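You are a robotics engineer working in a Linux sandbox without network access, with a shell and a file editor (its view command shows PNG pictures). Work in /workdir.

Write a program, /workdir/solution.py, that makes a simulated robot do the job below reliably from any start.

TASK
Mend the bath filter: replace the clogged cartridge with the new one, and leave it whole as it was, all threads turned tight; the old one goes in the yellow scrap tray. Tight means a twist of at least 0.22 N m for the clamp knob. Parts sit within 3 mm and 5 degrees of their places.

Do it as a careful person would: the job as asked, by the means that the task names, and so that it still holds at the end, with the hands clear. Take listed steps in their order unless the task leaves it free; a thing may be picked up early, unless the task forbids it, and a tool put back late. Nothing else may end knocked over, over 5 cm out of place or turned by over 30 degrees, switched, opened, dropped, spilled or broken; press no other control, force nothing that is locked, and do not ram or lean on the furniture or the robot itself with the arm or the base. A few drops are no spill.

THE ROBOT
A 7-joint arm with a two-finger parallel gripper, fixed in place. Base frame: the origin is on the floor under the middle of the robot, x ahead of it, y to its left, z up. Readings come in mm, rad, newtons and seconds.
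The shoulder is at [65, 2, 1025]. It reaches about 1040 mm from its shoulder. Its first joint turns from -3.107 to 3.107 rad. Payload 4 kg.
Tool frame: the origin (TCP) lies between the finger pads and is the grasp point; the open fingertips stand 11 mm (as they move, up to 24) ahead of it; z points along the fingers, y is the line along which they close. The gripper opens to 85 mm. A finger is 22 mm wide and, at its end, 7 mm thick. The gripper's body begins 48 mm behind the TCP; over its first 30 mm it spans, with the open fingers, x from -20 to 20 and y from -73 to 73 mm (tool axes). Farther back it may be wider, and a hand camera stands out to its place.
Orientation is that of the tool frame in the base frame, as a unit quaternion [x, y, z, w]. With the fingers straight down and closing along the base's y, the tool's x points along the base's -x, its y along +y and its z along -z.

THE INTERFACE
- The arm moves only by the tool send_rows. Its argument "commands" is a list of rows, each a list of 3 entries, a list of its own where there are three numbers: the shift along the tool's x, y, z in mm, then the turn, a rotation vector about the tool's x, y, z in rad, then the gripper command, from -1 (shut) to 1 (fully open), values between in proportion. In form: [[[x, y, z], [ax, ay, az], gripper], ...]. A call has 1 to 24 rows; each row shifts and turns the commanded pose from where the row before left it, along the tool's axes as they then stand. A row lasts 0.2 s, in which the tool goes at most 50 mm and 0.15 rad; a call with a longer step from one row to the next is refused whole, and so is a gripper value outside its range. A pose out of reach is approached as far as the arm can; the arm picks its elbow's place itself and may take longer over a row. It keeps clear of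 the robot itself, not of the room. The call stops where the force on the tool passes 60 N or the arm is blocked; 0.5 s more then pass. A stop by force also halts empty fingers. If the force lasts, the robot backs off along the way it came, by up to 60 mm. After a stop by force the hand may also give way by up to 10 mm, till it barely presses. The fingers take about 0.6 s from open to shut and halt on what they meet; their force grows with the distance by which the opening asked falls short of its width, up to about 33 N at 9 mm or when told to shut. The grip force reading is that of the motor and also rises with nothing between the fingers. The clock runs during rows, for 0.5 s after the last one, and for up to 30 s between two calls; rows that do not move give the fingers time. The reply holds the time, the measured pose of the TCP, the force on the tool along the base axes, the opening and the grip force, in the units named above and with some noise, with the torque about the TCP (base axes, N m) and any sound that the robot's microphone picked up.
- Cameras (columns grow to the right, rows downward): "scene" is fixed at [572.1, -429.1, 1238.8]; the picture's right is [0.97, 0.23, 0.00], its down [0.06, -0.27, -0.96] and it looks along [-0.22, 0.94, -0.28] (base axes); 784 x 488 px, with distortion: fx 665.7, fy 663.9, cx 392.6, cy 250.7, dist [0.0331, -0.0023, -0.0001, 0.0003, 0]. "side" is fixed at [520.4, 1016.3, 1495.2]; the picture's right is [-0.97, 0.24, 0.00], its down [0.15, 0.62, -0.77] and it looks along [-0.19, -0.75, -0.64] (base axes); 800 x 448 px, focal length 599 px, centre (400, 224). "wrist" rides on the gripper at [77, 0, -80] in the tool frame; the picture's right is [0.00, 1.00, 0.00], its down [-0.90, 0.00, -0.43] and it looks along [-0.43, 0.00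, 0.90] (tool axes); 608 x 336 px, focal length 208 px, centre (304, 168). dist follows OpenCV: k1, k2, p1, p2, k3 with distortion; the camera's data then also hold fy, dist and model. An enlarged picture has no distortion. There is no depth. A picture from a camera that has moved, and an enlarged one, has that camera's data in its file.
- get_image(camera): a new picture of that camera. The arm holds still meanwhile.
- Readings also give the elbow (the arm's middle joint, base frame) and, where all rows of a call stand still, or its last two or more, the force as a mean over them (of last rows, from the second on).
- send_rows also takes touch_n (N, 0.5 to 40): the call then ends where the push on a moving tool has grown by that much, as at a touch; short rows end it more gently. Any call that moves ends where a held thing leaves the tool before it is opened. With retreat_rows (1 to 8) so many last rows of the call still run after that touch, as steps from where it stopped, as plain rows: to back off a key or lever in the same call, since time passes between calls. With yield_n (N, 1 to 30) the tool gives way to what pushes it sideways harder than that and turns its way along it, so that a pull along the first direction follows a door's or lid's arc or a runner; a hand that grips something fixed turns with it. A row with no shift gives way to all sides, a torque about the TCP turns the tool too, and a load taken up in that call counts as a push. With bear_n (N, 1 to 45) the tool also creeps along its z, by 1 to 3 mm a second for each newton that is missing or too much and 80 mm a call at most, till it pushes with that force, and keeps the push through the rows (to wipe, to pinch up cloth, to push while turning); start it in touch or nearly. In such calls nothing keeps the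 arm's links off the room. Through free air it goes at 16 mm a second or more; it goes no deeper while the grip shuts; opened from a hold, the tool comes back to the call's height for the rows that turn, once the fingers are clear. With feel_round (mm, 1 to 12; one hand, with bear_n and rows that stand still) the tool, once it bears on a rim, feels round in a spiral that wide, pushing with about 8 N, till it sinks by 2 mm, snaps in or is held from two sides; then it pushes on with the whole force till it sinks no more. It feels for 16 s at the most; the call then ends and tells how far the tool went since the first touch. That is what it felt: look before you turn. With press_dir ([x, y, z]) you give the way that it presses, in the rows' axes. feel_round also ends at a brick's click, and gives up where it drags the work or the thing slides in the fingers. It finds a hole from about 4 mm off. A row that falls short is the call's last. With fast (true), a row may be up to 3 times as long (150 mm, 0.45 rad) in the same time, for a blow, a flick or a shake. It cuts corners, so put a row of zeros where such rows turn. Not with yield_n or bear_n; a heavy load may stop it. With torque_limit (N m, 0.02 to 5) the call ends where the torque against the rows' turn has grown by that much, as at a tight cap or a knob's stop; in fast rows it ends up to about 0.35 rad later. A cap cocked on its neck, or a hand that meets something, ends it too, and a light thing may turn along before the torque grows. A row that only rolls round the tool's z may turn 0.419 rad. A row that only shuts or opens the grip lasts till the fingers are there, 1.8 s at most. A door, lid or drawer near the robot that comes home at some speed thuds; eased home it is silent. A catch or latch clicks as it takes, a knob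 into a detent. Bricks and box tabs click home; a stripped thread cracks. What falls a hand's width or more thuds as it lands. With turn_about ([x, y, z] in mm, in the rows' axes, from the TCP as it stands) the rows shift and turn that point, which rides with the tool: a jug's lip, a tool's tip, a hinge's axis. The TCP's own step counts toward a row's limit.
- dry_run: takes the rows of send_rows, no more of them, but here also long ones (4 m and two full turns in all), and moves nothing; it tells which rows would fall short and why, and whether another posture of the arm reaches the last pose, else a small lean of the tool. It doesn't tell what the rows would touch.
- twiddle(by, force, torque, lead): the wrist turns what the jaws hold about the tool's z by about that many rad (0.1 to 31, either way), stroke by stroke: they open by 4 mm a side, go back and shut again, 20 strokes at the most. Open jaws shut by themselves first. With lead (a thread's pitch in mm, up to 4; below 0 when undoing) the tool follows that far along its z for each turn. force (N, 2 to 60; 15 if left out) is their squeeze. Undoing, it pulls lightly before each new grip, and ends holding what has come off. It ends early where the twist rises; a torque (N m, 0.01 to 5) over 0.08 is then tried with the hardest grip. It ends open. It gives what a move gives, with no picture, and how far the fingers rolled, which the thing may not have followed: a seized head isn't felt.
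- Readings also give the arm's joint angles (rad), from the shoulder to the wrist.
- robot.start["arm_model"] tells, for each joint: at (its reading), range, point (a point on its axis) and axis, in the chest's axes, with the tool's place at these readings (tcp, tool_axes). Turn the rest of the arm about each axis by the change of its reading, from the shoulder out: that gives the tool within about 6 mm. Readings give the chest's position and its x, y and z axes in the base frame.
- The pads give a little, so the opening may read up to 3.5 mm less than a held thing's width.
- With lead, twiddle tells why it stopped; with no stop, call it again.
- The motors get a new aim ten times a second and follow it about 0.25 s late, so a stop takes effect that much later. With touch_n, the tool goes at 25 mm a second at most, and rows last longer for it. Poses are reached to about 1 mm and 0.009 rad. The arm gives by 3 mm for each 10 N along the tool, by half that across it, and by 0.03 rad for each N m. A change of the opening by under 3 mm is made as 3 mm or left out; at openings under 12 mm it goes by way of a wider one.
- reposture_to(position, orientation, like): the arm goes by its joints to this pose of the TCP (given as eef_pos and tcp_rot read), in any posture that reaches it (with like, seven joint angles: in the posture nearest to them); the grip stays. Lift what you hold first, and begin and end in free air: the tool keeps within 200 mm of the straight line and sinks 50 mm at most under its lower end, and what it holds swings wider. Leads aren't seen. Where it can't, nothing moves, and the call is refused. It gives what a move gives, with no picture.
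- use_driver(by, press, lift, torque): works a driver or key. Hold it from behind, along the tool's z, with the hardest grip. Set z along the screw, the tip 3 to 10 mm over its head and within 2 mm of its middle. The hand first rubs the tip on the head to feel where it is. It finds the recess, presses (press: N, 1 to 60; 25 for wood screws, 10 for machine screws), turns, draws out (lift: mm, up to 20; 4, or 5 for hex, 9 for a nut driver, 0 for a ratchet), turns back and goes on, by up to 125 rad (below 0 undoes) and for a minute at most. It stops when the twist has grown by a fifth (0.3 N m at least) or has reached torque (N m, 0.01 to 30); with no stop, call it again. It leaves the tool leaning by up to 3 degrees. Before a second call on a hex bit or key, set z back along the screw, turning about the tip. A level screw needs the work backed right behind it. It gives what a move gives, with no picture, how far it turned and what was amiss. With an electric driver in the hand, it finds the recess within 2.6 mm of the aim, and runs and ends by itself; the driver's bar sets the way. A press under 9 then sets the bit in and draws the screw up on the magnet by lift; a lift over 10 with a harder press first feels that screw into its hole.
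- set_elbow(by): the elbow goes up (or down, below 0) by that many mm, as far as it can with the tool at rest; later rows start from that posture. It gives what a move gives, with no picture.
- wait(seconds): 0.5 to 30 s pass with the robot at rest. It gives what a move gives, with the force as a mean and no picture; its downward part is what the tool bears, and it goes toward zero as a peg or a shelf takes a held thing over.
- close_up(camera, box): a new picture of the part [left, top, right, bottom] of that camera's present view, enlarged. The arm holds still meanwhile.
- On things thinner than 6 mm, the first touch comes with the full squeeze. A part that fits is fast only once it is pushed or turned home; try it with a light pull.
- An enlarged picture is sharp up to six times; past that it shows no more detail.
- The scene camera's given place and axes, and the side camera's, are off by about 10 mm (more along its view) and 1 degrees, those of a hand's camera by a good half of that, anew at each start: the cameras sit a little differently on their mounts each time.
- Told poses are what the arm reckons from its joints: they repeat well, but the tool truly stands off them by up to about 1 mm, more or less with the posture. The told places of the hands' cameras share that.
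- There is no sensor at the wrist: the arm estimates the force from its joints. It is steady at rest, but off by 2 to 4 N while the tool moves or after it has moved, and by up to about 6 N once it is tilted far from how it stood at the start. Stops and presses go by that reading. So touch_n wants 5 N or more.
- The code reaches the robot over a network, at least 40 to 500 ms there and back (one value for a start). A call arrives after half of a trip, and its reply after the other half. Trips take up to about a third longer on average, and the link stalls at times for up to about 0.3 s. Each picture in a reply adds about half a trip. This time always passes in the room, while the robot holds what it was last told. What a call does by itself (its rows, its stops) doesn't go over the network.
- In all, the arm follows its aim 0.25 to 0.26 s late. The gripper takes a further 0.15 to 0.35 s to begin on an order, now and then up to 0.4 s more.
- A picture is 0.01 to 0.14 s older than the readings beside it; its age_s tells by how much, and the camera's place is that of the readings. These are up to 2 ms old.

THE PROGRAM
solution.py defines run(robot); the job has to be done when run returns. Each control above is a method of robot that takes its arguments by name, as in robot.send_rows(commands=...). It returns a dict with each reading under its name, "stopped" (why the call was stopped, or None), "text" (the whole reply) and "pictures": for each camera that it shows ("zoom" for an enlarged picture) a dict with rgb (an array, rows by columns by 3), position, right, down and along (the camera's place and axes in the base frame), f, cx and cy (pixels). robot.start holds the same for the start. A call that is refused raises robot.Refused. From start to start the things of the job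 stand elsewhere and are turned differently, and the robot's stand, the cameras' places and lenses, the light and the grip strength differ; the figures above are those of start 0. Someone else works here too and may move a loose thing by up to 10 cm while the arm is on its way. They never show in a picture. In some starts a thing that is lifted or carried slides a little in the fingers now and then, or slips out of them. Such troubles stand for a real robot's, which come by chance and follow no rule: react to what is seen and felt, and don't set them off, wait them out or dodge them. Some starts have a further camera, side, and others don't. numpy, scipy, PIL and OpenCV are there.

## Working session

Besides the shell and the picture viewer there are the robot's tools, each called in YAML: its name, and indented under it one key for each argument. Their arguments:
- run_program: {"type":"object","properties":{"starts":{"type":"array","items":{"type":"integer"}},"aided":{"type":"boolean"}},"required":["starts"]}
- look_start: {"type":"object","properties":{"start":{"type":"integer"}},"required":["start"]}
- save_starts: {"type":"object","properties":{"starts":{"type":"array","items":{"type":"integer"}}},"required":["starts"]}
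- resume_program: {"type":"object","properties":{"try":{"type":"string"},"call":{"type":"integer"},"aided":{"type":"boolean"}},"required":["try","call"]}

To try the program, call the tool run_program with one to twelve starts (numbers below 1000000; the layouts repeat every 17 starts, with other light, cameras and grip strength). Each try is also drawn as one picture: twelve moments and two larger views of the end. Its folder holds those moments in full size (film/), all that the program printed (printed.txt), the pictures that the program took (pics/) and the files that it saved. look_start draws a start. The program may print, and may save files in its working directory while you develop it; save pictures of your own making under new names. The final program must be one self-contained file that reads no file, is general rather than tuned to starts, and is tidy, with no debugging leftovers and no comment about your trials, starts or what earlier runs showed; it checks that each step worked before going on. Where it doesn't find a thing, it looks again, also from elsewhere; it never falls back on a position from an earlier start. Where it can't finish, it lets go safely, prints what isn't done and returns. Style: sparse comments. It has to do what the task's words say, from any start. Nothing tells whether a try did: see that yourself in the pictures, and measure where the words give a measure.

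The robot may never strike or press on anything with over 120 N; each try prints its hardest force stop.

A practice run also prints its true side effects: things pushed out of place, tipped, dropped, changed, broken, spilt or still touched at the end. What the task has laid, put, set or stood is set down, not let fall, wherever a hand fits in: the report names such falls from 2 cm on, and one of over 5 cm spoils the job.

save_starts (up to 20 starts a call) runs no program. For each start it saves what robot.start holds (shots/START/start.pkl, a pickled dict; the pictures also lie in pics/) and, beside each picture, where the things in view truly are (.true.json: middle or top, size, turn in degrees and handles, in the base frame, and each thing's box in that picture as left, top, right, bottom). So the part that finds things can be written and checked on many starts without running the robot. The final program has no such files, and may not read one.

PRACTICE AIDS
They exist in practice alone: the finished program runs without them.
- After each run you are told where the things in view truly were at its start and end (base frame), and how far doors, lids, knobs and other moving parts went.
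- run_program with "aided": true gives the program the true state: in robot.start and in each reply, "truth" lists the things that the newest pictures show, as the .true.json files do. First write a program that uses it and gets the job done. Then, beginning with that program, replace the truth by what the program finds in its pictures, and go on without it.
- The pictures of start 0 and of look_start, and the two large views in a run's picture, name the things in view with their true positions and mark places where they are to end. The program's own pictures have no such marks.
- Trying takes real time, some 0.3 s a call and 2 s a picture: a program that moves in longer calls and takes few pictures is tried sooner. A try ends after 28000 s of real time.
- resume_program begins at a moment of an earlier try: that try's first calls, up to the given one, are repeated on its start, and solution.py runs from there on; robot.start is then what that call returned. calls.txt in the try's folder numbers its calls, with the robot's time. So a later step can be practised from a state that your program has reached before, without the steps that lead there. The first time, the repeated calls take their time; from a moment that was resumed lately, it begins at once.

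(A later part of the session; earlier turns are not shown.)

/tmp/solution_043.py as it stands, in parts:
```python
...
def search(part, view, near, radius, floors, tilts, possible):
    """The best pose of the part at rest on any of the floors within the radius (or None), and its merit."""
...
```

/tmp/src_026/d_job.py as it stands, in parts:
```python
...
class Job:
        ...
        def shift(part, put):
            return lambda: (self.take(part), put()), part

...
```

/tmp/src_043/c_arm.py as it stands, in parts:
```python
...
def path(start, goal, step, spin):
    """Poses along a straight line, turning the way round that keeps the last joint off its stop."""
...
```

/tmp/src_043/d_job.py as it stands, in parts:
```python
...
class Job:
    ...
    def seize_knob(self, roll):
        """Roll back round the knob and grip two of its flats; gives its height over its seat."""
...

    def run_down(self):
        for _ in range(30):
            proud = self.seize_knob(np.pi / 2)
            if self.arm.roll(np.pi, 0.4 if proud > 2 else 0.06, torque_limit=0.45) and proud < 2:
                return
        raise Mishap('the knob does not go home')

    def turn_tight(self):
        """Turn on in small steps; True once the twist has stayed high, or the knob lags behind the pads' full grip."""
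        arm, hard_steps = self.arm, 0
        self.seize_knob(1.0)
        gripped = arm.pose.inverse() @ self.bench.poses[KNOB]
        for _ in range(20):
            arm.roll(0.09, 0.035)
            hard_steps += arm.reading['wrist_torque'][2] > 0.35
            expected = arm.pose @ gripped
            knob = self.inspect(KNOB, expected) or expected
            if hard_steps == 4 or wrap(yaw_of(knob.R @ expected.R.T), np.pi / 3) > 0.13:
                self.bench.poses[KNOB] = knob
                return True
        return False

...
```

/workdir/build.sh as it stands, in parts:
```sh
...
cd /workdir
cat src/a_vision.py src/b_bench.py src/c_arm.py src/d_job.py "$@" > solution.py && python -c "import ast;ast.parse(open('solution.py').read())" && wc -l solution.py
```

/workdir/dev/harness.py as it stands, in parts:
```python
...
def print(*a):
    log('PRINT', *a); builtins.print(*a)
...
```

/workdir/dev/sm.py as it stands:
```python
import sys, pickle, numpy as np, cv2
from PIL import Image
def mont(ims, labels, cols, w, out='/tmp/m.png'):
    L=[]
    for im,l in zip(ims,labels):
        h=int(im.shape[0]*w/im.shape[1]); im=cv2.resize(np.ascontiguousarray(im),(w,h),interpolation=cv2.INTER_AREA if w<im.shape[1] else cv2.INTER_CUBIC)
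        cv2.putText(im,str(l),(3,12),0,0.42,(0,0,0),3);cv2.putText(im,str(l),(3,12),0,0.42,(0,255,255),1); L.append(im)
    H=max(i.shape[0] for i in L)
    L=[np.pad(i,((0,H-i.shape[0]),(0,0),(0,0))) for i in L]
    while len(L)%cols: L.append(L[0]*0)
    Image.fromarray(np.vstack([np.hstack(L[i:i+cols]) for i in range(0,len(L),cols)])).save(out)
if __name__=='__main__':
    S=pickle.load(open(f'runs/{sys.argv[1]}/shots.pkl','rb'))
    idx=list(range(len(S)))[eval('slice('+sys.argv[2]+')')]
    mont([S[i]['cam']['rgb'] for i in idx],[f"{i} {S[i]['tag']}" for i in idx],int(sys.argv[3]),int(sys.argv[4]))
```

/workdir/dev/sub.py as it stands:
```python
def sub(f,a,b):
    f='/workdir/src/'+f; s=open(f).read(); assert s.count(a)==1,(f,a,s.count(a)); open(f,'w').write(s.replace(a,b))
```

View /tmp/m.png

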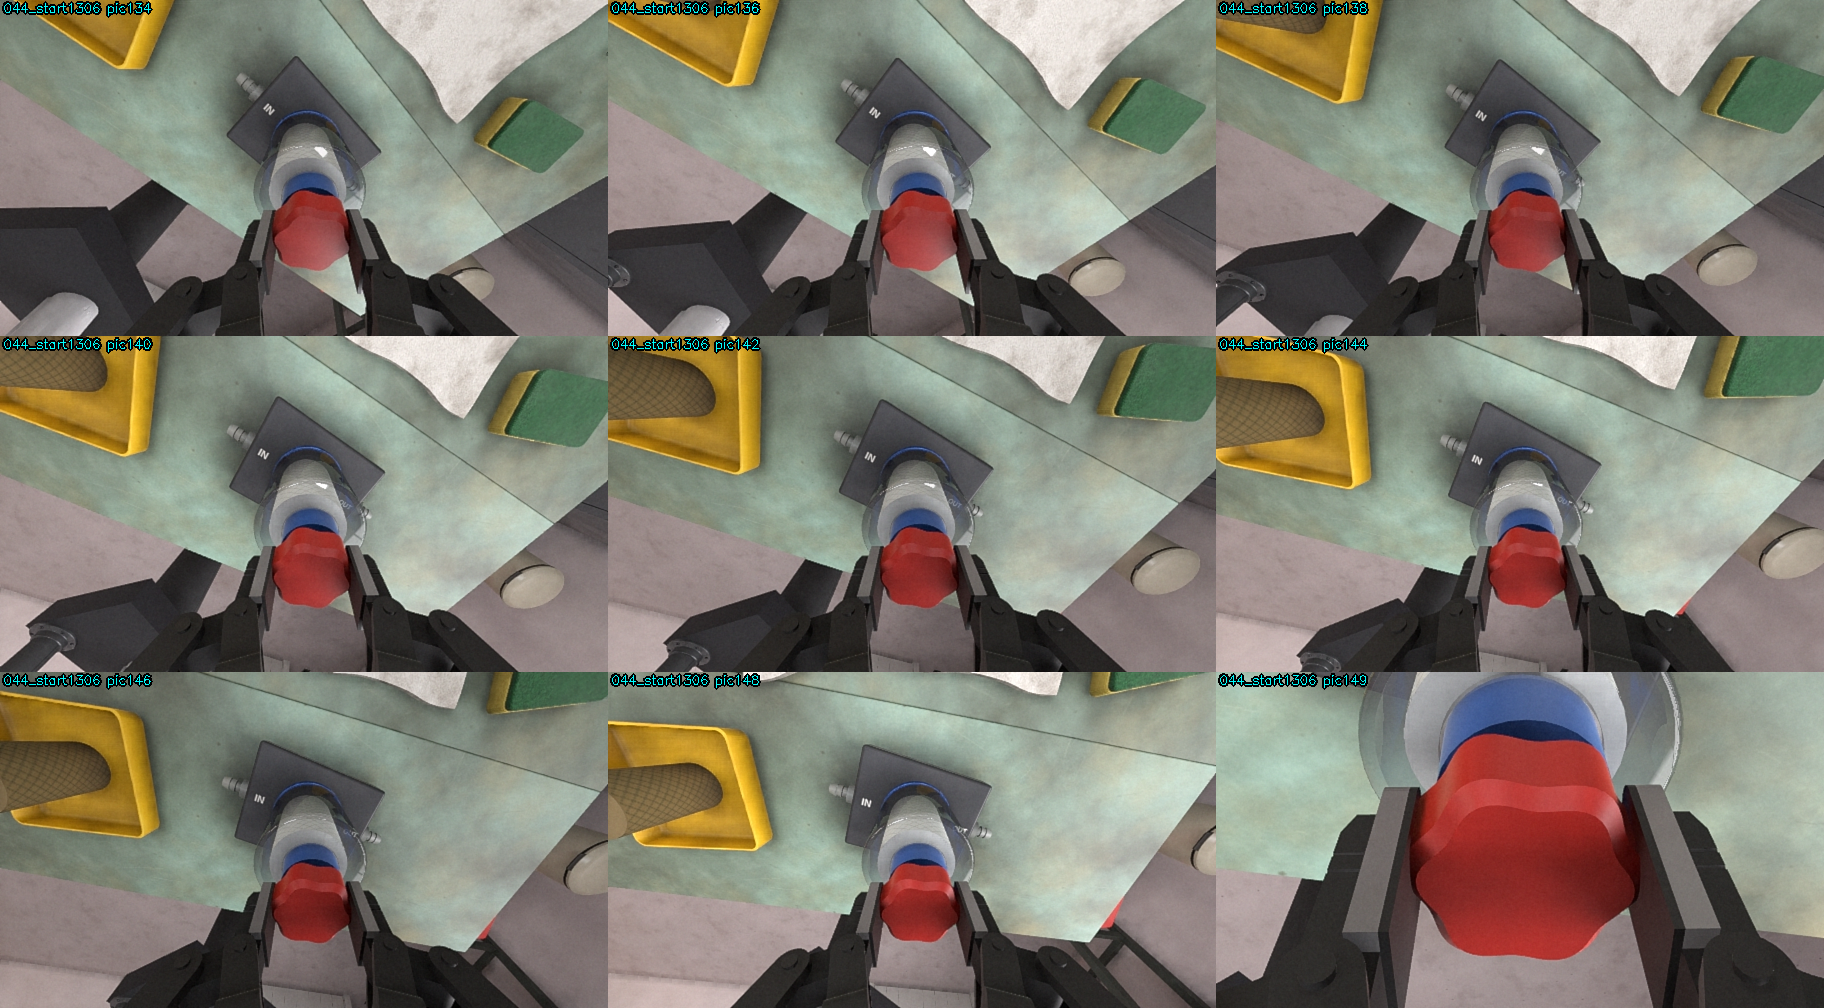

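```bash
cd /workdir; cat > solution.py <<'EOF'
import numpy as np
def run(robot):
    def show(r, tag):
        t = {x['name']: x for x in r.get('truth') or []}
        print(tag, r['wrist_torque'][2] if 'wrist_torque' in r else None, [(k, t[k]['yaw']) for k in ('filter base', 'clamp knob') if k in t])
    show(robot.get_image(camera='wrist'), 'start')
    for i in range(12):
        r = robot.send_rows(commands=[[[0,0,0],[0,0,0.03],-1]]*3)
        tq = r['wrist_torque'][2]
        p = robot.get_image(camera='wrist')
        show(p, f'step {i} tq {tq}')
EOF
sed -n 1,200p src/a_vision.py
```

```text
"""Mend the bath filter: knob off, bowl off, swap the cartridge, bowl on, knob tight.

Lengths are in mm, angles in rad. A part's frame lies in the middle of its top face, z along its axis.
"""
from contextlib import suppress
from dataclasses import dataclass
from functools import lru_cache

import cv2
import numpy as np
from scipy.spatial.transform import Rotation

UP = np.array([0.0, 0.0, 1.0])


# ---------------------------------------------------------------- geometry

def turn(vector):
    return Rotation.from_rotvec(vector).as_matrix()


def unit(v):
    return v / np.maximum(np.linalg.norm(v, axis=-1, keepdims=True), 1e-9)


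def heading(angle):
    return np.stack([np.cos(angle), np.sin(angle), 0 * angle], -1)


def wrap(angle, period=2 * np.pi):
    return (angle + period / 2) % period - period / 2


def apart(a, b):
    return np.linalg.norm((a - b)[..., :2], axis=-1)


def swing(a, b):
    """The shortest rotation that takes direction a to direction b."""
    normal = np.cross(a, b)
    return turn(unit(normal) * np.arctan2(np.linalg.norm(normal), a @ b))


class Pose:
    def __init__(self, p, R=np.eye(3)):
        self.p, self.R = np.array(p, float), np.array(R, float)

    def __matmul__(self, other):
        return Pose(self.at(other.p), self.R @ other.R)

    def at(self, points):
        return np.asarray(points) @ self.R.T + self.p

    def local(self, points):
        return (points - self.p) @ self.R

    def inverse(self):
        return Pose(-self.p @ self.R, self.R.T)

    def shifted(self, by):
        return Pose(self.p + by, self.R)

    def nudged(self, twist):
        return self @ Pose(twist[:3], turn(twist[3:6]))

    def is_near(self, other, distance, angle):
        return (np.linalg.norm(other.p - self.p) < distance
                and Rotation.from_matrix(other.R @ self.R.T).magnitude() < angle)

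    @property
    def axis(self):
        return self.R[:, 2]

    @property
    def tilt(self):
        return np.arccos(np.clip(self.R[2, 2], -1, 1))


# ---------------------------------------------------------------- the parts

@dataclass(frozen=True)
class Part:
    name: str
    colour: str
    height: float
    drums: tuple      # visible cylinders: (radius, top, bottom)
    bores: tuple      # visible holes: (radius, z)
    solid: tuple      # outer profile: (radius, z)
    width: float      # where it is gripped
    grip: float       # depth of the pads under the top face
    rests: tuple      # tilts at which it can lie
    reversible: bool = False

    @property
    def radius(self):
        return self.drums[0][0]

    def rise(self, tilt):
        """Height of the top's middle over the part's lowest point."""
        return max(r * np.sin(tilt) - z * np.cos(tilt) for r, z in self.solid)

    def middle(self, pose):
        return pose.at([0, 0, -self.height / 2])

    def reversed(self, pose):
        return pose.nudged([0, 0, -self.height, np.pi, 0, 0])

    def hull(self):
        ring = heading(np.linspace(0, 2 * np.pi, 12, endpoint=False))
        return np.vstack([r * ring + z * UP for r, z in self.solid])


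KNOB = Part('clamp knob', 'red', 26, ((21, -2, -18),), (),
            ((21, 0), (21, -19), (10, -26)), 42, 12, (0, 0.59, np.pi / 2, np.pi))
BOWL = Part('filter bowl', 'blue', 132, ((19, 0, -20), (41.6, -124, -131.3)), ((4.7, 0),),
            ((19, 0), (41.5, -22), (41.5, -132)), 38, 6, (0, np.pi / 2))
OLD, NEW = (Part(name, colour, 100, ((28, 0, -99.5),), ((12.85, 0), (12.85, -99.5)),
                 ((28, 0), (28, -100)), 56, 16, (0, np.pi / 2), True)
            for name, colour in (('clogged cartridge', 'brown'), ('new cartridge', 'white')))


def lobed_rings():
    a = np.linspace(0, 2 * np.pi, 360, endpoint=False)
    ring = 21.05 * (1 + 0.07 * np.cos(6 * a))[:, None] * heading(a)
    return np.vstack([0.82 * ring, ring - 3.9 * UP, ring - 18.2 * UP])


KNOB_POINTS = lobed_rings()


def outline(part, eyes, count):
    """Edge points, their tangents and their visibility, for each eye given in the part's frame."""
    ring = heading(np.linspace(0, 2 * np.pi, count, endpoint=False))
    along = np.cross(UP, ring)
    points, tangents, seen = [], [], []

    def add(P, T, visible):
        shape = (len(eyes), P.shape[-2])
        points.append(np.broadcast_to(P, shape + (3,)))
        tangents.append(np.broadcast_to(T, shape + (3,)))
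        seen.append(np.broadcast_to(visible, shape))

    height, out = eyes[:, 2:], np.linalg.norm(eyes[:, :2], axis=1, keepdims=True)
    bearing = np.arctan2(eyes[:, 1:2], eyes[:, :1])
    for radius, top, bottom in part.drums:
        facing = eyes @ ring.T > radius
        add(radius * ring + top * UP, along, facing | (height > top))
        add(radius * ring + bottom * UP, along, facing | (height < bottom))
        z = np.linspace(top, bottom, int(count * (top - bottom) / (6 * radius)) + 2)[1:-1]
        for side in (-1, 1):
            flank = bearing + side * np.arccos(np.minimum(radius / np.maximum(out, 1e-6), 1))
            add(radius * heading(flank) + z[:, None] * UP, UP, out > 1.3 * radius)
    for radius, z in part.bores:
        add(radius * ring[::2] + z * UP, along[::2], height > 15 if z == 0 else height < z - 15)
    return np.concatenate(points, 1), np.concatenate(tangents, 1), np.concatenate(seen, 1)


# ---------------------------------------------------------------- pictures

def sample(image, pixels):
    flat = pixels.reshape(-1, 2).astype(np.float32)
    padded = np.pad(flat, ((0, -len(flat) % 1024), (0, 0))).reshape(-1, 1024, 2)
    values = cv2.remap(image, padded, None, cv2.INTER_LINEAR, borderMode=cv2.BORDER_REPLICATE)
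    return values.reshape((-1,) + image.shape[2:])[:len(flat)].reshape(pixels.shape[:-1] + image.shape[2:])


def ramp(x, low, high):
    return np.clip((x - low) / (high - low), 0, 1).astype(np.float32)


def fingertip(opening):
    """How far the fingertips stand ahead of the TCP."""
    return np.interp(opening, [0, 20, 40, 56, 70, 85], [24, 23.7, 22, 19.5, 16, 11])


class Lens:
    def __init__(self, camera, picture):
        self.camera, self.f = camera, picture['f']
        self.centre, self.size = np.array([picture['cx'], picture['cy']]), np.array(picture['rgb'].shape[1::-1])

    def project(self, points, camera=None):
        q = (camera or self.camera).local(points)
        return q[..., :2] / np.maximum(q[..., 2:], 1) * self.f + self.centre - 0.5

    def at_depth(self, pixel, depth):
        return self.camera.at(np.r_[(pixel + 0.5 - self.centre) / self.f, 1] * depth)

    def scale(self, points):
        """Pixels per mm."""
        return self.f / np.maximum(self.camera.local(points)[..., 2], 1)

    def frames(self, pixels):
        return np.all((pixels > 2) & (pixels < self.size - 3), -1)

    def box(self, point, radius):
        """The part of the picture that shows a ball round the point."""
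        half = self.size / 2 * np.clip(2 * radius * self.scale(point) / self.size[1], 1 / 6, 0.98)
        middle = np.clip(self.project(point), half, self.size - half)
        return [int(x) for x in np.r_[middle - half, middle + half]]
```

resume_program:
  try: "043_start1306"
  call: 427
  aided: true

```text
start 1306: the program ran to its end; ended at 645 s after 25 calls; force stops 0; side effects: bf knob is still touched; picture: runs/045_start1306/film.png
truly, at the start (base frame, mm): new cartridge middle [758.0, 262.0, 810.0], turned -86.0 degrees; filter bowl middle [566.0, 382.0, 862.0], turned -45.0 degrees; clamp knob middle [566.0, 382.0, 941.0], turned -45.0 degrees; clogged cartridge middle [566.0, 382.0, 854.0], turned -45.0 degrees; yellow scrap tray top [362.0, 562.0, 764.0], turned -39.0 degrees
truly, at the end (base frame, mm): new cartridge middle [565.0, 382.0, 854.0], turned -96.0 degrees; filter bowl middle [565.0, 381.0, 862.0], turned -69.0 degrees; clamp knob middle [565.0, 381.0, 941.0], turned -92.0 degrees; clogged cartridge middle [361.0, 565.0, 814.0], turned -20.0 degrees; yellow scrap tray top [362.0, 562.0, 764.0], turned -39.0 degrees; filter base middle [565.0, 381.0, 850.0], turned -72.0 degrees; yellow scrap tray middle [362.0, 562.0, 777.0], turned -39.0 degrees; sponge middle [848.0, 382.0, 776.0]; stained cotton rag middle [748.0, 626.0, 763.0], its own corners [[503.0, 597.0, 767.0], [761.0, 398.0, 764.0], [971.0, 647.0, 765.0], [712.0, 847.0, 763.0]], 100% lying open
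start None [('filter base', -45.0), ('clamp knob', -37.0)]
step 0 tq 0.07 None [('filter base', -46.0), ('clamp knob', -42.0)]
step 1 tq 0.27 None [('filter base', -46.0), ('clamp knob', -46.0)]
step 2 tq 0.42 None [('filter base', -48.0), ('clamp knob', -51.0)]
step 3 tq 0.02 None [('filter base', -50.0), ('clamp knob', -56.0)]
step 4 tq 0.43 None [('filter base', -52.0), ('clamp knob', -61.0)]
step 5 tq -0.13 None [('filter base', -54.0), ('clamp knob', -66.0)]
step 6 tq 0.14 None [('filter base', -56.0), ('clamp knob', -70.0)]
step 7 tq 0.03 None [('filter base', -59.0), ('clamp knob', -75.0)]
step 8 tq 0.27 None [('filter base', -62.0), ('clamp knob', -80.0)]
step 9 tq 0.61 None [('filter base', -64.0), ('clamp knob', -84.0)]
step 10 tq 0.49 None [('filter base', -68.0), ('clamp knob', -88.0)]
step 11 tq 0.21 None [('filter base', -72.0), ('clamp knob', -92.0)]
```

```bash
cd /workdir; cp /tmp/solution_043.py solution.py; for f in runs/0{28,31,32,33,35,36}_*/log.txt; do python3 - "$f" <<'EOF'
import sys,re,ast
t=open(sys.argv[1]).read()
m=re.search(r"END (\{.*\}) calls",t)
if m and 'is mended' in t:
    d=ast.literal_eval(m[1])
    if 'filter base' in d:
        first=re.search(r"BASE \(\[.*?\], (\S+)\)",t)
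        k0=re.search(r"inspect clamp knob .*? yaw (\S+)",t)
        g=re.findall(r"o 4\d\.\d (\d\d\.\d)",t)
        print(sys.argv[1][5:-8], 'base0',first[1],'knob0',k0[1], 'base',d['filter base']['yaw'],'rel',(d['clamp knob']['yaw']-d['filter base']['yaw']+180)%360-180, 'grip', g[-1])
EOF
done
```

```text
028_start101 base0 -45.0 knob0 -45.0 base -45.0 rel -7.0 grip 29.9
028_start102 base0 -45.0 knob0 -45.0 base -46.0 rel 56.0 grip 41.0
028_start105 base0 -45.0 knob0 -45.0 base -45.0 rel -17.0 grip 27.8
028_start106 base0 -45.0 knob0 -45.0 base -45.0 rel -6.0 grip 26.0
028_start107 base0 -45.0 knob0 -45.0 base -45.0 rel 3.0 grip 24.1
028_start108 base0 -45.0 knob0 -45.0 base -45.0 rel -9.0 grip 31.9
028_start109 base0 -45.0 knob0 -45.0 base -46.0 rel -18.0 grip 34.0
028_start110 base0 -45.0 knob0 -45.0 base -45.0 rel -38.0 grip 39.0
028_start111 base0 -45.0 knob0 -45.0 base -50.0 rel -18.0 grip 42.9
028_start112 base0 -45.0 knob0 -45.0 base -46.0 rel -8.0 grip 29.9
028_start113 base0 -45.0 knob0 -45.0 base -45.0 rel -18.0 grip 34.7
028_start3003 base0 -45.0 knob0 -45.0 base -46.0 rel -15.0 grip 33.4
031_start203 base0 -45.0 knob0 -45.0 base -45.0 rel -3.0 grip 29.0
031_start209 base0 -45.0 knob0 -45.0 base -45.0 rel -4.0 grip 33.9
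031_start211 base0 -45.0 knob0 -45.0 base -46.0 rel -49.0 grip 40.6
031_start301 base0 -45.0 knob0 -45.0 base -48.0 rel -20.0 grip 41.2
031_start302 base0 -45.0 knob0 -45.0 base -45.0 rel -16.0 grip 22.7
031_start303 base0 -45.0 knob0 -45.0 base -45.0 rel -7.0 grip 34.0
031_start304 base0 -45.0 knob0 -45.0 base -45.0 rel 169.0 grip 28.6
031_start305 base0 -45.0 knob0 -45.0 base -45.0 rel -8.0 grip 25.8
031_start306 base0 -45.0 knob0 -45.0 base -45.0 rel 152.0 grip 24.8
031_start307 base0 -45.0 knob0 -45.0 base -45.0 rel -12.0 grip 31.6
031_start308 base0 -45.0 knob0 -45.0 base -45.0 rel -17.0 grip 33.8
031_start309 base0 -45.0 knob0 -45.0 base -46.0 rel -25.0 grip 32.6
032_start10 base0 -45.0 knob0 -45.0 base -45.0 rel 29.0 grip 28.9
032_start11 base0 -45.0 knob0 -45.0 base -45.0 rel -44.0 grip 24.6
032_start14 base0 -45.0 knob0 -45.0 base -45.0 rel -44.0 grip 33.8
032_start402 base0 -45.0 knob0 -45.0 base -46.0 rel -69.0 grip 38.8
032_start8 base0 -45.0 knob0 -45.0 base -45.0 rel 2.0 grip 26.3
033_start411 base0 -45.0 knob0 -45.0 base -45.0 rel -18.0 grip 27.6
033_start412 base0 -45.0 knob0 -45.0 base -46.0 rel -18.0 grip 35.7
033_start413 base0 -45.0 knob0 -45.0 base -45.0 rel -8.0 grip 34.4
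033_start414 base0 -45.0 knob0 -45.0 base -44.0 rel -8.0 grip 35.4
033_start415 base0 -45.0 knob0 -45.0 base -45.0 rel 167.0 grip 29.3
033_start416 base0 -45.0 knob0 -45.0 base -45.0 rel -27.0 grip 34.0
033_start417 base0 -45.0 knob0 -45.0 base -46.0 rel -22.0 grip 39.2
033_start418 base0 -45.0 knob0 -45.0 base -46.0 rel -34.0 grip 39.8
033_start419 base0 -45.0 knob0 -45.0 base -53.0 rel -17.0 grip 41.9
033_start420 base0 -45.0 knob0 -45.0 base -46.0 rel 161.0 grip 30.7
033_start421 base0 -45.0 knob0 -45.0 base -45.0 rel -12.0 grip 26.4
033_start422 base0 -45.0 knob0 -45.0 base -45.0 rel -12.0 grip 36.4
035_start601 base0 -45.0 knob0 -45.0 base -45.0 rel -13.0 grip 34.0
035_start602 base0 -45.0 knob0 -45.0 base -45.0 rel -13.0 grip 24.7
035_start603 base0 -45.0 knob0 -45.0 base -46.0 rel 179.0 grip 43.5
035_start604 base0 -45.0 knob0 -45.0 base -47.0 rel -29.0 grip 43.0
035_start605 base0 -45.0 knob0 -45.0 base -45.0 rel -9.0 grip 33.9
035_start606 base0 -45.0 knob0 -45.0 base -47.0 rel -14.0 grip 38.5
035_start607 base0 -45.0 knob0 -45.0 base -46.0 rel -21.0 grip 39.9
035_start608 base0 -45.0 knob0 -45.0 base -45.0 rel -18.0 grip 27.8
035_start610 base0 -45.0 knob0 -45.0 base -46.0 rel -22.0 grip 31.3
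035_start611 base0 -45.0 knob0 -45.0 base -45.0 rel -11.0 grip 31.9
035_start612 base0 -45.0 knob0 -45.0 base -45.0 rel -29.0 grip 29.5
036_start504 base0 -45.0 knob0 -45.0 base -45.0 rel -12.0 grip 37.1
036_start609 base0 -45.0 knob0 -45.0 base -45.0 rel -6.0 grip 24.2
036_start613 base0 -45.0 knob0 -45.0 base -45.0 rel -10.0 grip 32.2
036_start614 base0 -45.0 knob0 -45.0 base -48.0 rel -17.0 grip 41.8
036_start615 base0 -45.0 knob0 -45.0 base -45.0 rel -16.0 grip 27.6
036_start616 base0 -45.0 knob0 -45.0 base -45.0 rel -10.0 grip 41.9
036_start617 base0 -45.0 knob0 -45.0 base -45.0 rel -5.0 grip 22.2
036_start618 base0 -45.0 knob0 -45.0 base -45.0 rel -11.0 grip 36.3
036_start619 base0 -45.0 knob0 -45.0 base -46.0 rel -15.0 grip 40.6
036_start620 base0 -45.0 knob0 -45.0 base -45.0 rel -37.0 grip 42.7
036_start621 base0 -45.0 knob0 -45.0 base -45.0 rel -16.0 grip 30.4
036_start622 base0 -45.0 knob0 -45.0 base -45.0 rel -8.0 grip 33.2
```

```bash
cd /workdir; cat > solution.py <<'EOF'
import numpy as np
def run(robot):
    def show(r, tag):
        t = {x['name']: x for x in r.get('truth') or []}
        print(tag, [(k, t[k]['yaw'], t[k]['centre']) for k in ('filter base', 'clamp knob') if k in t])
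    show(robot.get_image(camera='wrist'), 'start')
    r = robot.send_rows(commands=[[[0,0,3.5],[0,0,0.0],-1]]+[[[0,0,0],[0,0,0.0],-1]]*2)
    print(r['eef_pos'], r['force'], r['wrist_torque'])
    for i in range(12):
        r = robot.send_rows(commands=[[[0,0,0],[0,0,0.03],-1]]*3)
        tq = r['wrist_torque'][2]
        p = robot.get_image(camera='wrist')
        show(p, f'step {i} tq {tq} F {r["force"]} p {r["eef_pos"]}')
EOF
```

```text
(no output)
```

resume_program:
  try: "043_start1306"
  call: 427
  aided: true

```text
start 1306: the program ran to its end; ended at 645 s after 26 calls; force stops 0; side effects: bf knob is still touched; picture: runs/046_start1306/film.png
truly, at the start (base frame, mm): new cartridge middle [758.0, 262.0, 810.0], turned -86.0 degrees; filter bowl middle [566.0, 382.0, 862.0], turned -45.0 degrees; clamp knob middle [566.0, 382.0, 941.0], turned -45.0 degrees; clogged cartridge middle [566.0, 382.0, 854.0], turned -45.0 degrees; yellow scrap tray top [362.0, 562.0, 764.0], turned -39.0 degrees
truly, at the end (base frame, mm): new cartridge middle [565.0, 382.0, 854.0], turned -69.0 degrees; filter bowl middle [565.0, 381.0, 862.0], turned -43.0 degrees; clamp knob middle [565.0, 381.0, 941.0], turned -67.0 degrees; clogged cartridge middle [361.0, 565.0, 814.0], turned -20.0 degrees; yellow scrap tray top [362.0, 562.0, 764.0], turned -39.0 degrees; filter base middle [565.0, 381.0, 850.0], turned -45.0 degrees; yellow scrap tray middle [362.0, 562.0, 777.0], turned -39.0 degrees; sponge middle [848.0, 382.0, 776.0]; stained cotton rag middle [748.0, 626.0, 763.0], its own corners [[503.0, 597.0, 767.0], [761.0, 398.0, 764.0], [971.0, 647.0, 765.0], [712.0, 847.0, 763.0]], 100% lying open
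start [('filter base', -45.0, [565.0, 381.0, 850.0]), ('clamp knob', -37.0, [565.0, 381.0, 941.0])]
[565.3, 380.4, 955.2] [2.5, 0.1, 1.9] [0.1, 0.76, -0.21]
step 0 tq 0.3 F [-1.8, -1.8, 6.4] p [565.3, 380.4, 954.9] [('filter base', -45.0, [565.0, 381.0, 850.0]), ('clamp knob', -41.0, [565.0, 381.0, 941.0])]
step 1 tq 0.66 F [-2.7, -2.0, 8.1] p [565.1, 380.2, 955.0] [('filter base', -45.0, [565.0, 381.0, 850.0]), ('clamp knob', -46.0, [565.0, 381.0, 941.0])]
step 2 tq 0.32 F [-0.7, -3.3, 5.0] p [565.0, 380.1, 954.6] [('filter base', -45.0, [565.0, 381.0, 850.0]), ('clamp knob', -51.0, [565.0, 381.0, 941.0])]
step 3 tq 0.88 F [-2.5, -1.9, 7.1] p [565.0, 380.2, 953.8] [('filter base', -45.0, [565.0, 381.0, 850.0]), ('clamp knob', -55.0, [565.0, 381.0, 941.0])]
step 4 tq 0.66 F [0.0, 0.4, 2.1] p [564.8, 380.1, 953.4] [('filter base', -45.0, [565.0, 381.0, 850.0]), ('clamp knob', -60.0, [565.0, 381.0, 941.0])]
step 5 tq 0.87 F [-2.4, -1.0, 3.7] p [564.6, 380.2, 953.3] [('filter base', -45.0, [565.0, 381.0, 850.0]), ('clamp knob', -63.0, [565.0, 381.0, 941.0])]
step 6 tq 0.89 F [0.1, 1.1, 3.5] p [565.0, 380.7, 953.1] [('filter base', -45.0, [565.0, 381.0, 850.0]), ('clamp knob', -64.0, [565.0, 381.0, 941.0])]
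step 7 tq 0.67 F [0.2, -0.9, 3.4] p [564.9, 380.7, 952.9] [('filter base', -45.0, [565.0, 381.0, 850.0]), ('clamp knob', -64.0, [565.0, 381.0, 941.0])]
step 8 tq 0.5 F [0.6, -0.4, 1.2] p [564.9, 380.7, 952.7] [('filter base', -45.0, [565.0, 381.0, 850.0]), ('clamp knob', -65.0, [565.0, 381.0, 941.0])]
step 9 tq 0.42 F [-0.5, 1.3, 0.9] p [564.9, 380.7, 952.7] [('filter base', -45.0, [565.0, 381.0, 850.0]), ('clamp knob', -65.0, [565.0, 381.0, 941.0])]
step 10 tq 0.63 F [1.2, 0.4, 2.3] p [565.0, 380.9, 952.7] [('filter base', -45.0, [565.0, 381.0, 850.0]), ('clamp knob', -65.0, [565.0, 381.0, 941.0])]
step 11 tq 1.29 F [0.0, 1.8, 2.2] p [565.0, 380.9, 952.7] [('filter base', -45.0, [565.0, 381.0, 850.0]), ('clamp knob', -66.0, [565.0, 381.0, 941.0])]
```

```bash
cd /workdir; cat dev/sub.py; python - <<'EOF'
import sys; sys.path.insert(0,'dev')
from sub import sub
sub('d_job.py', '''    def run_down(self):
        for _ in range(30):
            proud = self.seize_knob(np.pi / 2)
''', '''    def bear_on_knob(self, roll):
        """Seize the knob and push on it lightly, which keeps the filter's base from turning along."""
        proud = self.seize_knob(roll)
        self.arm.shift(3 if proud < 2 else 1)
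        return proud

    def run_down(self):
        for _ in range(30):
            proud = self.bear_on_knob(np.pi / 2)
''')
sub('d_job.py', '''        self.seize_knob(1.0)
''', '''        self.bear_on_knob(1.0)
''')
EOF
./build.sh dev/harness.py; cat runs/043_start1309/printed.txt; tail -60 runs/043_start1309/calls.txt | head -5
```

```text
def sub(f,a,b):
    f='/workdir/src/'+f; s=open(f).read(); assert s.count(a)==1,(f,a,s.count(a)); open(f,'w').write(s.replace(a,b))
1430 solution.py
Mishap: stopped in row 5: the held thing left the tool; the commanded pose is now the measured one.
Mishap: stopped in row 5: the held thing left the tool; the commanded pose is now the measured one.
Mishap: the filter bowl is nowhere to be seen.
Mishap: the filter bowl is nowhere to be seen.
Mishap: the filter bowl is nowhere to be seen.
Mishap: the filter bowl is nowhere to be seen.
Mishap: the filter bowl is nowhere to be seen.
Mishap: the filter bowl is nowhere to be seen.
Mishap: the filter bowl is nowhere to be seen.
Mishap: the filter bowl is nowhere to be seen.
Not done: fitting the bowl, screwing the knob on tight, checking the scrap tray
657 785.7 s get_image
658 788.1 s send_rows
659 788.9 s send_rows
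660 790.3 s reposture_to
661 791.1 s send_rows
```

View /workdir/runs/043_start1309/film.png

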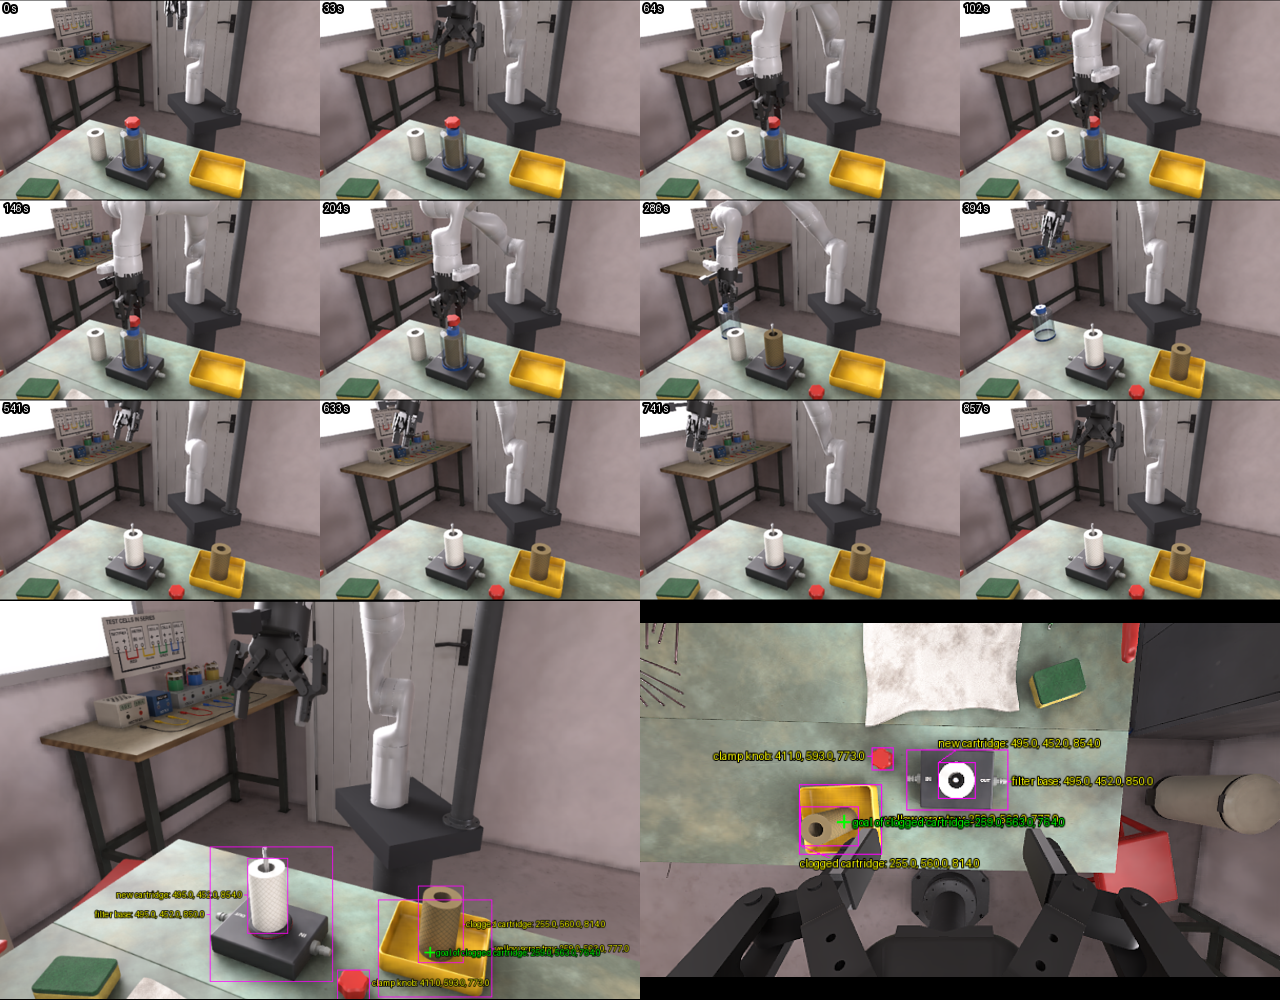

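```bash
cd /workdir; ls runs/043_start1309/pics | grep png | sed -n 70,125p | tr '\n' ' '; awk '$2>385 && $2<500' runs/043_start1309/calls.txt | tr '\n' ';'; cat dev/pp.py
```

```text
309_zoom.png 312_zoom.png 315_zoom.png 320_zoom.png 324_zoom.png 327_zoom.png 334_zoom.png 337_zoom.png 339_zoom.png 343_zoom.png 345_zoom.png 355_wrist.png 356_zoom.png 361_zoom.png 364_zoom.png 366_zoom.png 370_zoom.png 372_zoom.png 381_wrist.png 386_wrist.png 391_wrist.png 396_wrist.png 401_wrist.png 405_wrist.png 409_wrist.png 413_wrist.png 418_wrist.png 424_wrist.png 430_wrist.png 435_wrist.png 440_wrist.png 445_wrist.png 450_wrist.png 455_wrist.png 460_wrist.png 465_wrist.png 470_wrist.png 475_wrist.png 482_wrist.png 485_wrist.png 489_wrist.png 495_wrist.png 500_wrist.png 504_wrist.png 508_wrist.png 512_wrist.png 516_wrist.png 522_wrist.png 528_wrist.png 533_wrist.png 538_wrist.png 543_wrist.png 548_wrist.png 553_wrist.png 557_wrist.png 561_wrist.png 302 385.1 s send_rows;303 385.2 s close_up;304 386.4 s send_rows;305 386.5 s close_up;306 386.7 s dry_run;307 388.2 s send_rows;308 389.6 s send_rows;309 390.9 s send_rows;310 391.7 s send_rows;311 393.4 s reposture_to;312 394.2 s send_rows;313 395.7 s send_rows;314 395.8 s get_image;315 396.2 s close_up;316 397.8 s send_rows;317 397.9 s dry_run;318 399.6 s send_rows;319 401.4 s send_rows;320 401.5 s close_up;321 402.5 s send_rows;322 403.4 s send_rows;323 403.5 s close_up;324 405.5 s send_rows;325 405.6 s close_up;326 406.5 s send_rows;327 407.3 s send_rows;328 409.0 s send_rows;329 409.1 s close_up;330 410.2 s send_rows;331 410.4 s close_up;332 410.6 s dry_run;333 412.1 s send_rows;334 413.5 s send_rows;335 414.6 s send_rows;336 415.4 s send_rows;337 416.4 s reposture_to;338 417.9 s send_rows;339 418.0 s get_image;340 419.6 s send_rows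;341 420.4 s send_rows;342 421.7 s reposture_to;343 422.5 s send_rows;344 422.6 s get_image;345 426.1 s send_rows;346 427.6 s send_rows;347 429.0 s reposture_to;348 429.8 s send_rows;349 429.9 s get_image;350 432.2 s send_rows;351 433.0 s send_rows;352 434.4 s reposture_to;353 435.2 s send_rows;354 435.4 s get_image;355 437.4 s send_rows;356 438.2 s send_rows;357 440.7 s reposture_to;358 440.8 s get_image;359 442.1 s send_rows;360 442.9 s send_rows;361 444.6 s reposture_to;362 444.7 s get_image;363 446.4 s send_rows;364 447.2 s send_rows;365 448.5 s reposture_to;366 448.6 s get_image;367 451.4 s send_rows;368 452.2 s send_rows;369 453.7 s reposture_to;370 453.8 s get_image;371 456.1 s send_rows;372 456.9 s send_rows;373 458.3 s reposture_to;374 459.2 s send_rows;375 459.4 s get_image;376 461.5 s send_rows;377 462.4 s send_rows;378 464.2 s reposture_to;379 465.0 s send_rows;380 465.1 s get_image;381 466.5 s send_rows;382 467.7 s send_rows;383 468.5 s send_rows;384 470.1 s reposture_to;385 471.4 s send_rows;386 471.5 s get_image;387 473.2 s send_rows;388 474.0 s send_rows;389 475.2 s reposture_to;390 476.0 s send_rows;391 476.1 s get_image;392 478.9 s send_rows;393 479.7 s send_rows;394 481.1 s reposture_to;395 482.0 s send_rows;396 482.2 s get_image;397 484.4 s send_rows;398 485.3 s send_rows;399 486.7 s reposture_to;400 486.8 s get_image;401 488.9 s send_rows;402 489.7 s send_rows;403 492.2 s reposture_to;404 493.0 s send_rows;405 493.1 s get_image;406 494.6 s send_rows;407 495.4 s send_rows;408 497.1 s reposture_to;409 497.9 s send_rows;410 498.0 s get_image;411 499.8 s send_rows;import sys,glob,numpy as np
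sys.path.insert(0,'/workdir/dev')
from sm import mont
from PIL import Image
ims=[];labs=[]
for a in sys.argv[3:]:
    d,idx=a.split(':')
    fs=[f for f in sorted(glob.glob(f'/workdir/runs/{d}/pics/*.png')) if not f.split('/')[-1].startswith('000')]
    for i in map(int,idx.split(',')):
        ims.append(np.array(Image.open(fs[i-1]).convert('RGB'))); labs.append(f'{d} pic{i}')
mont(ims,labs,int(sys.argv[1]),int(sys.argv[2]))
```

```bash
cd /workdir; python dev/pp.py 3 608 043_start1309:79,80,81,82,83,84,85,86,87,88,89,90 && echo ok
```

```text
ok
```

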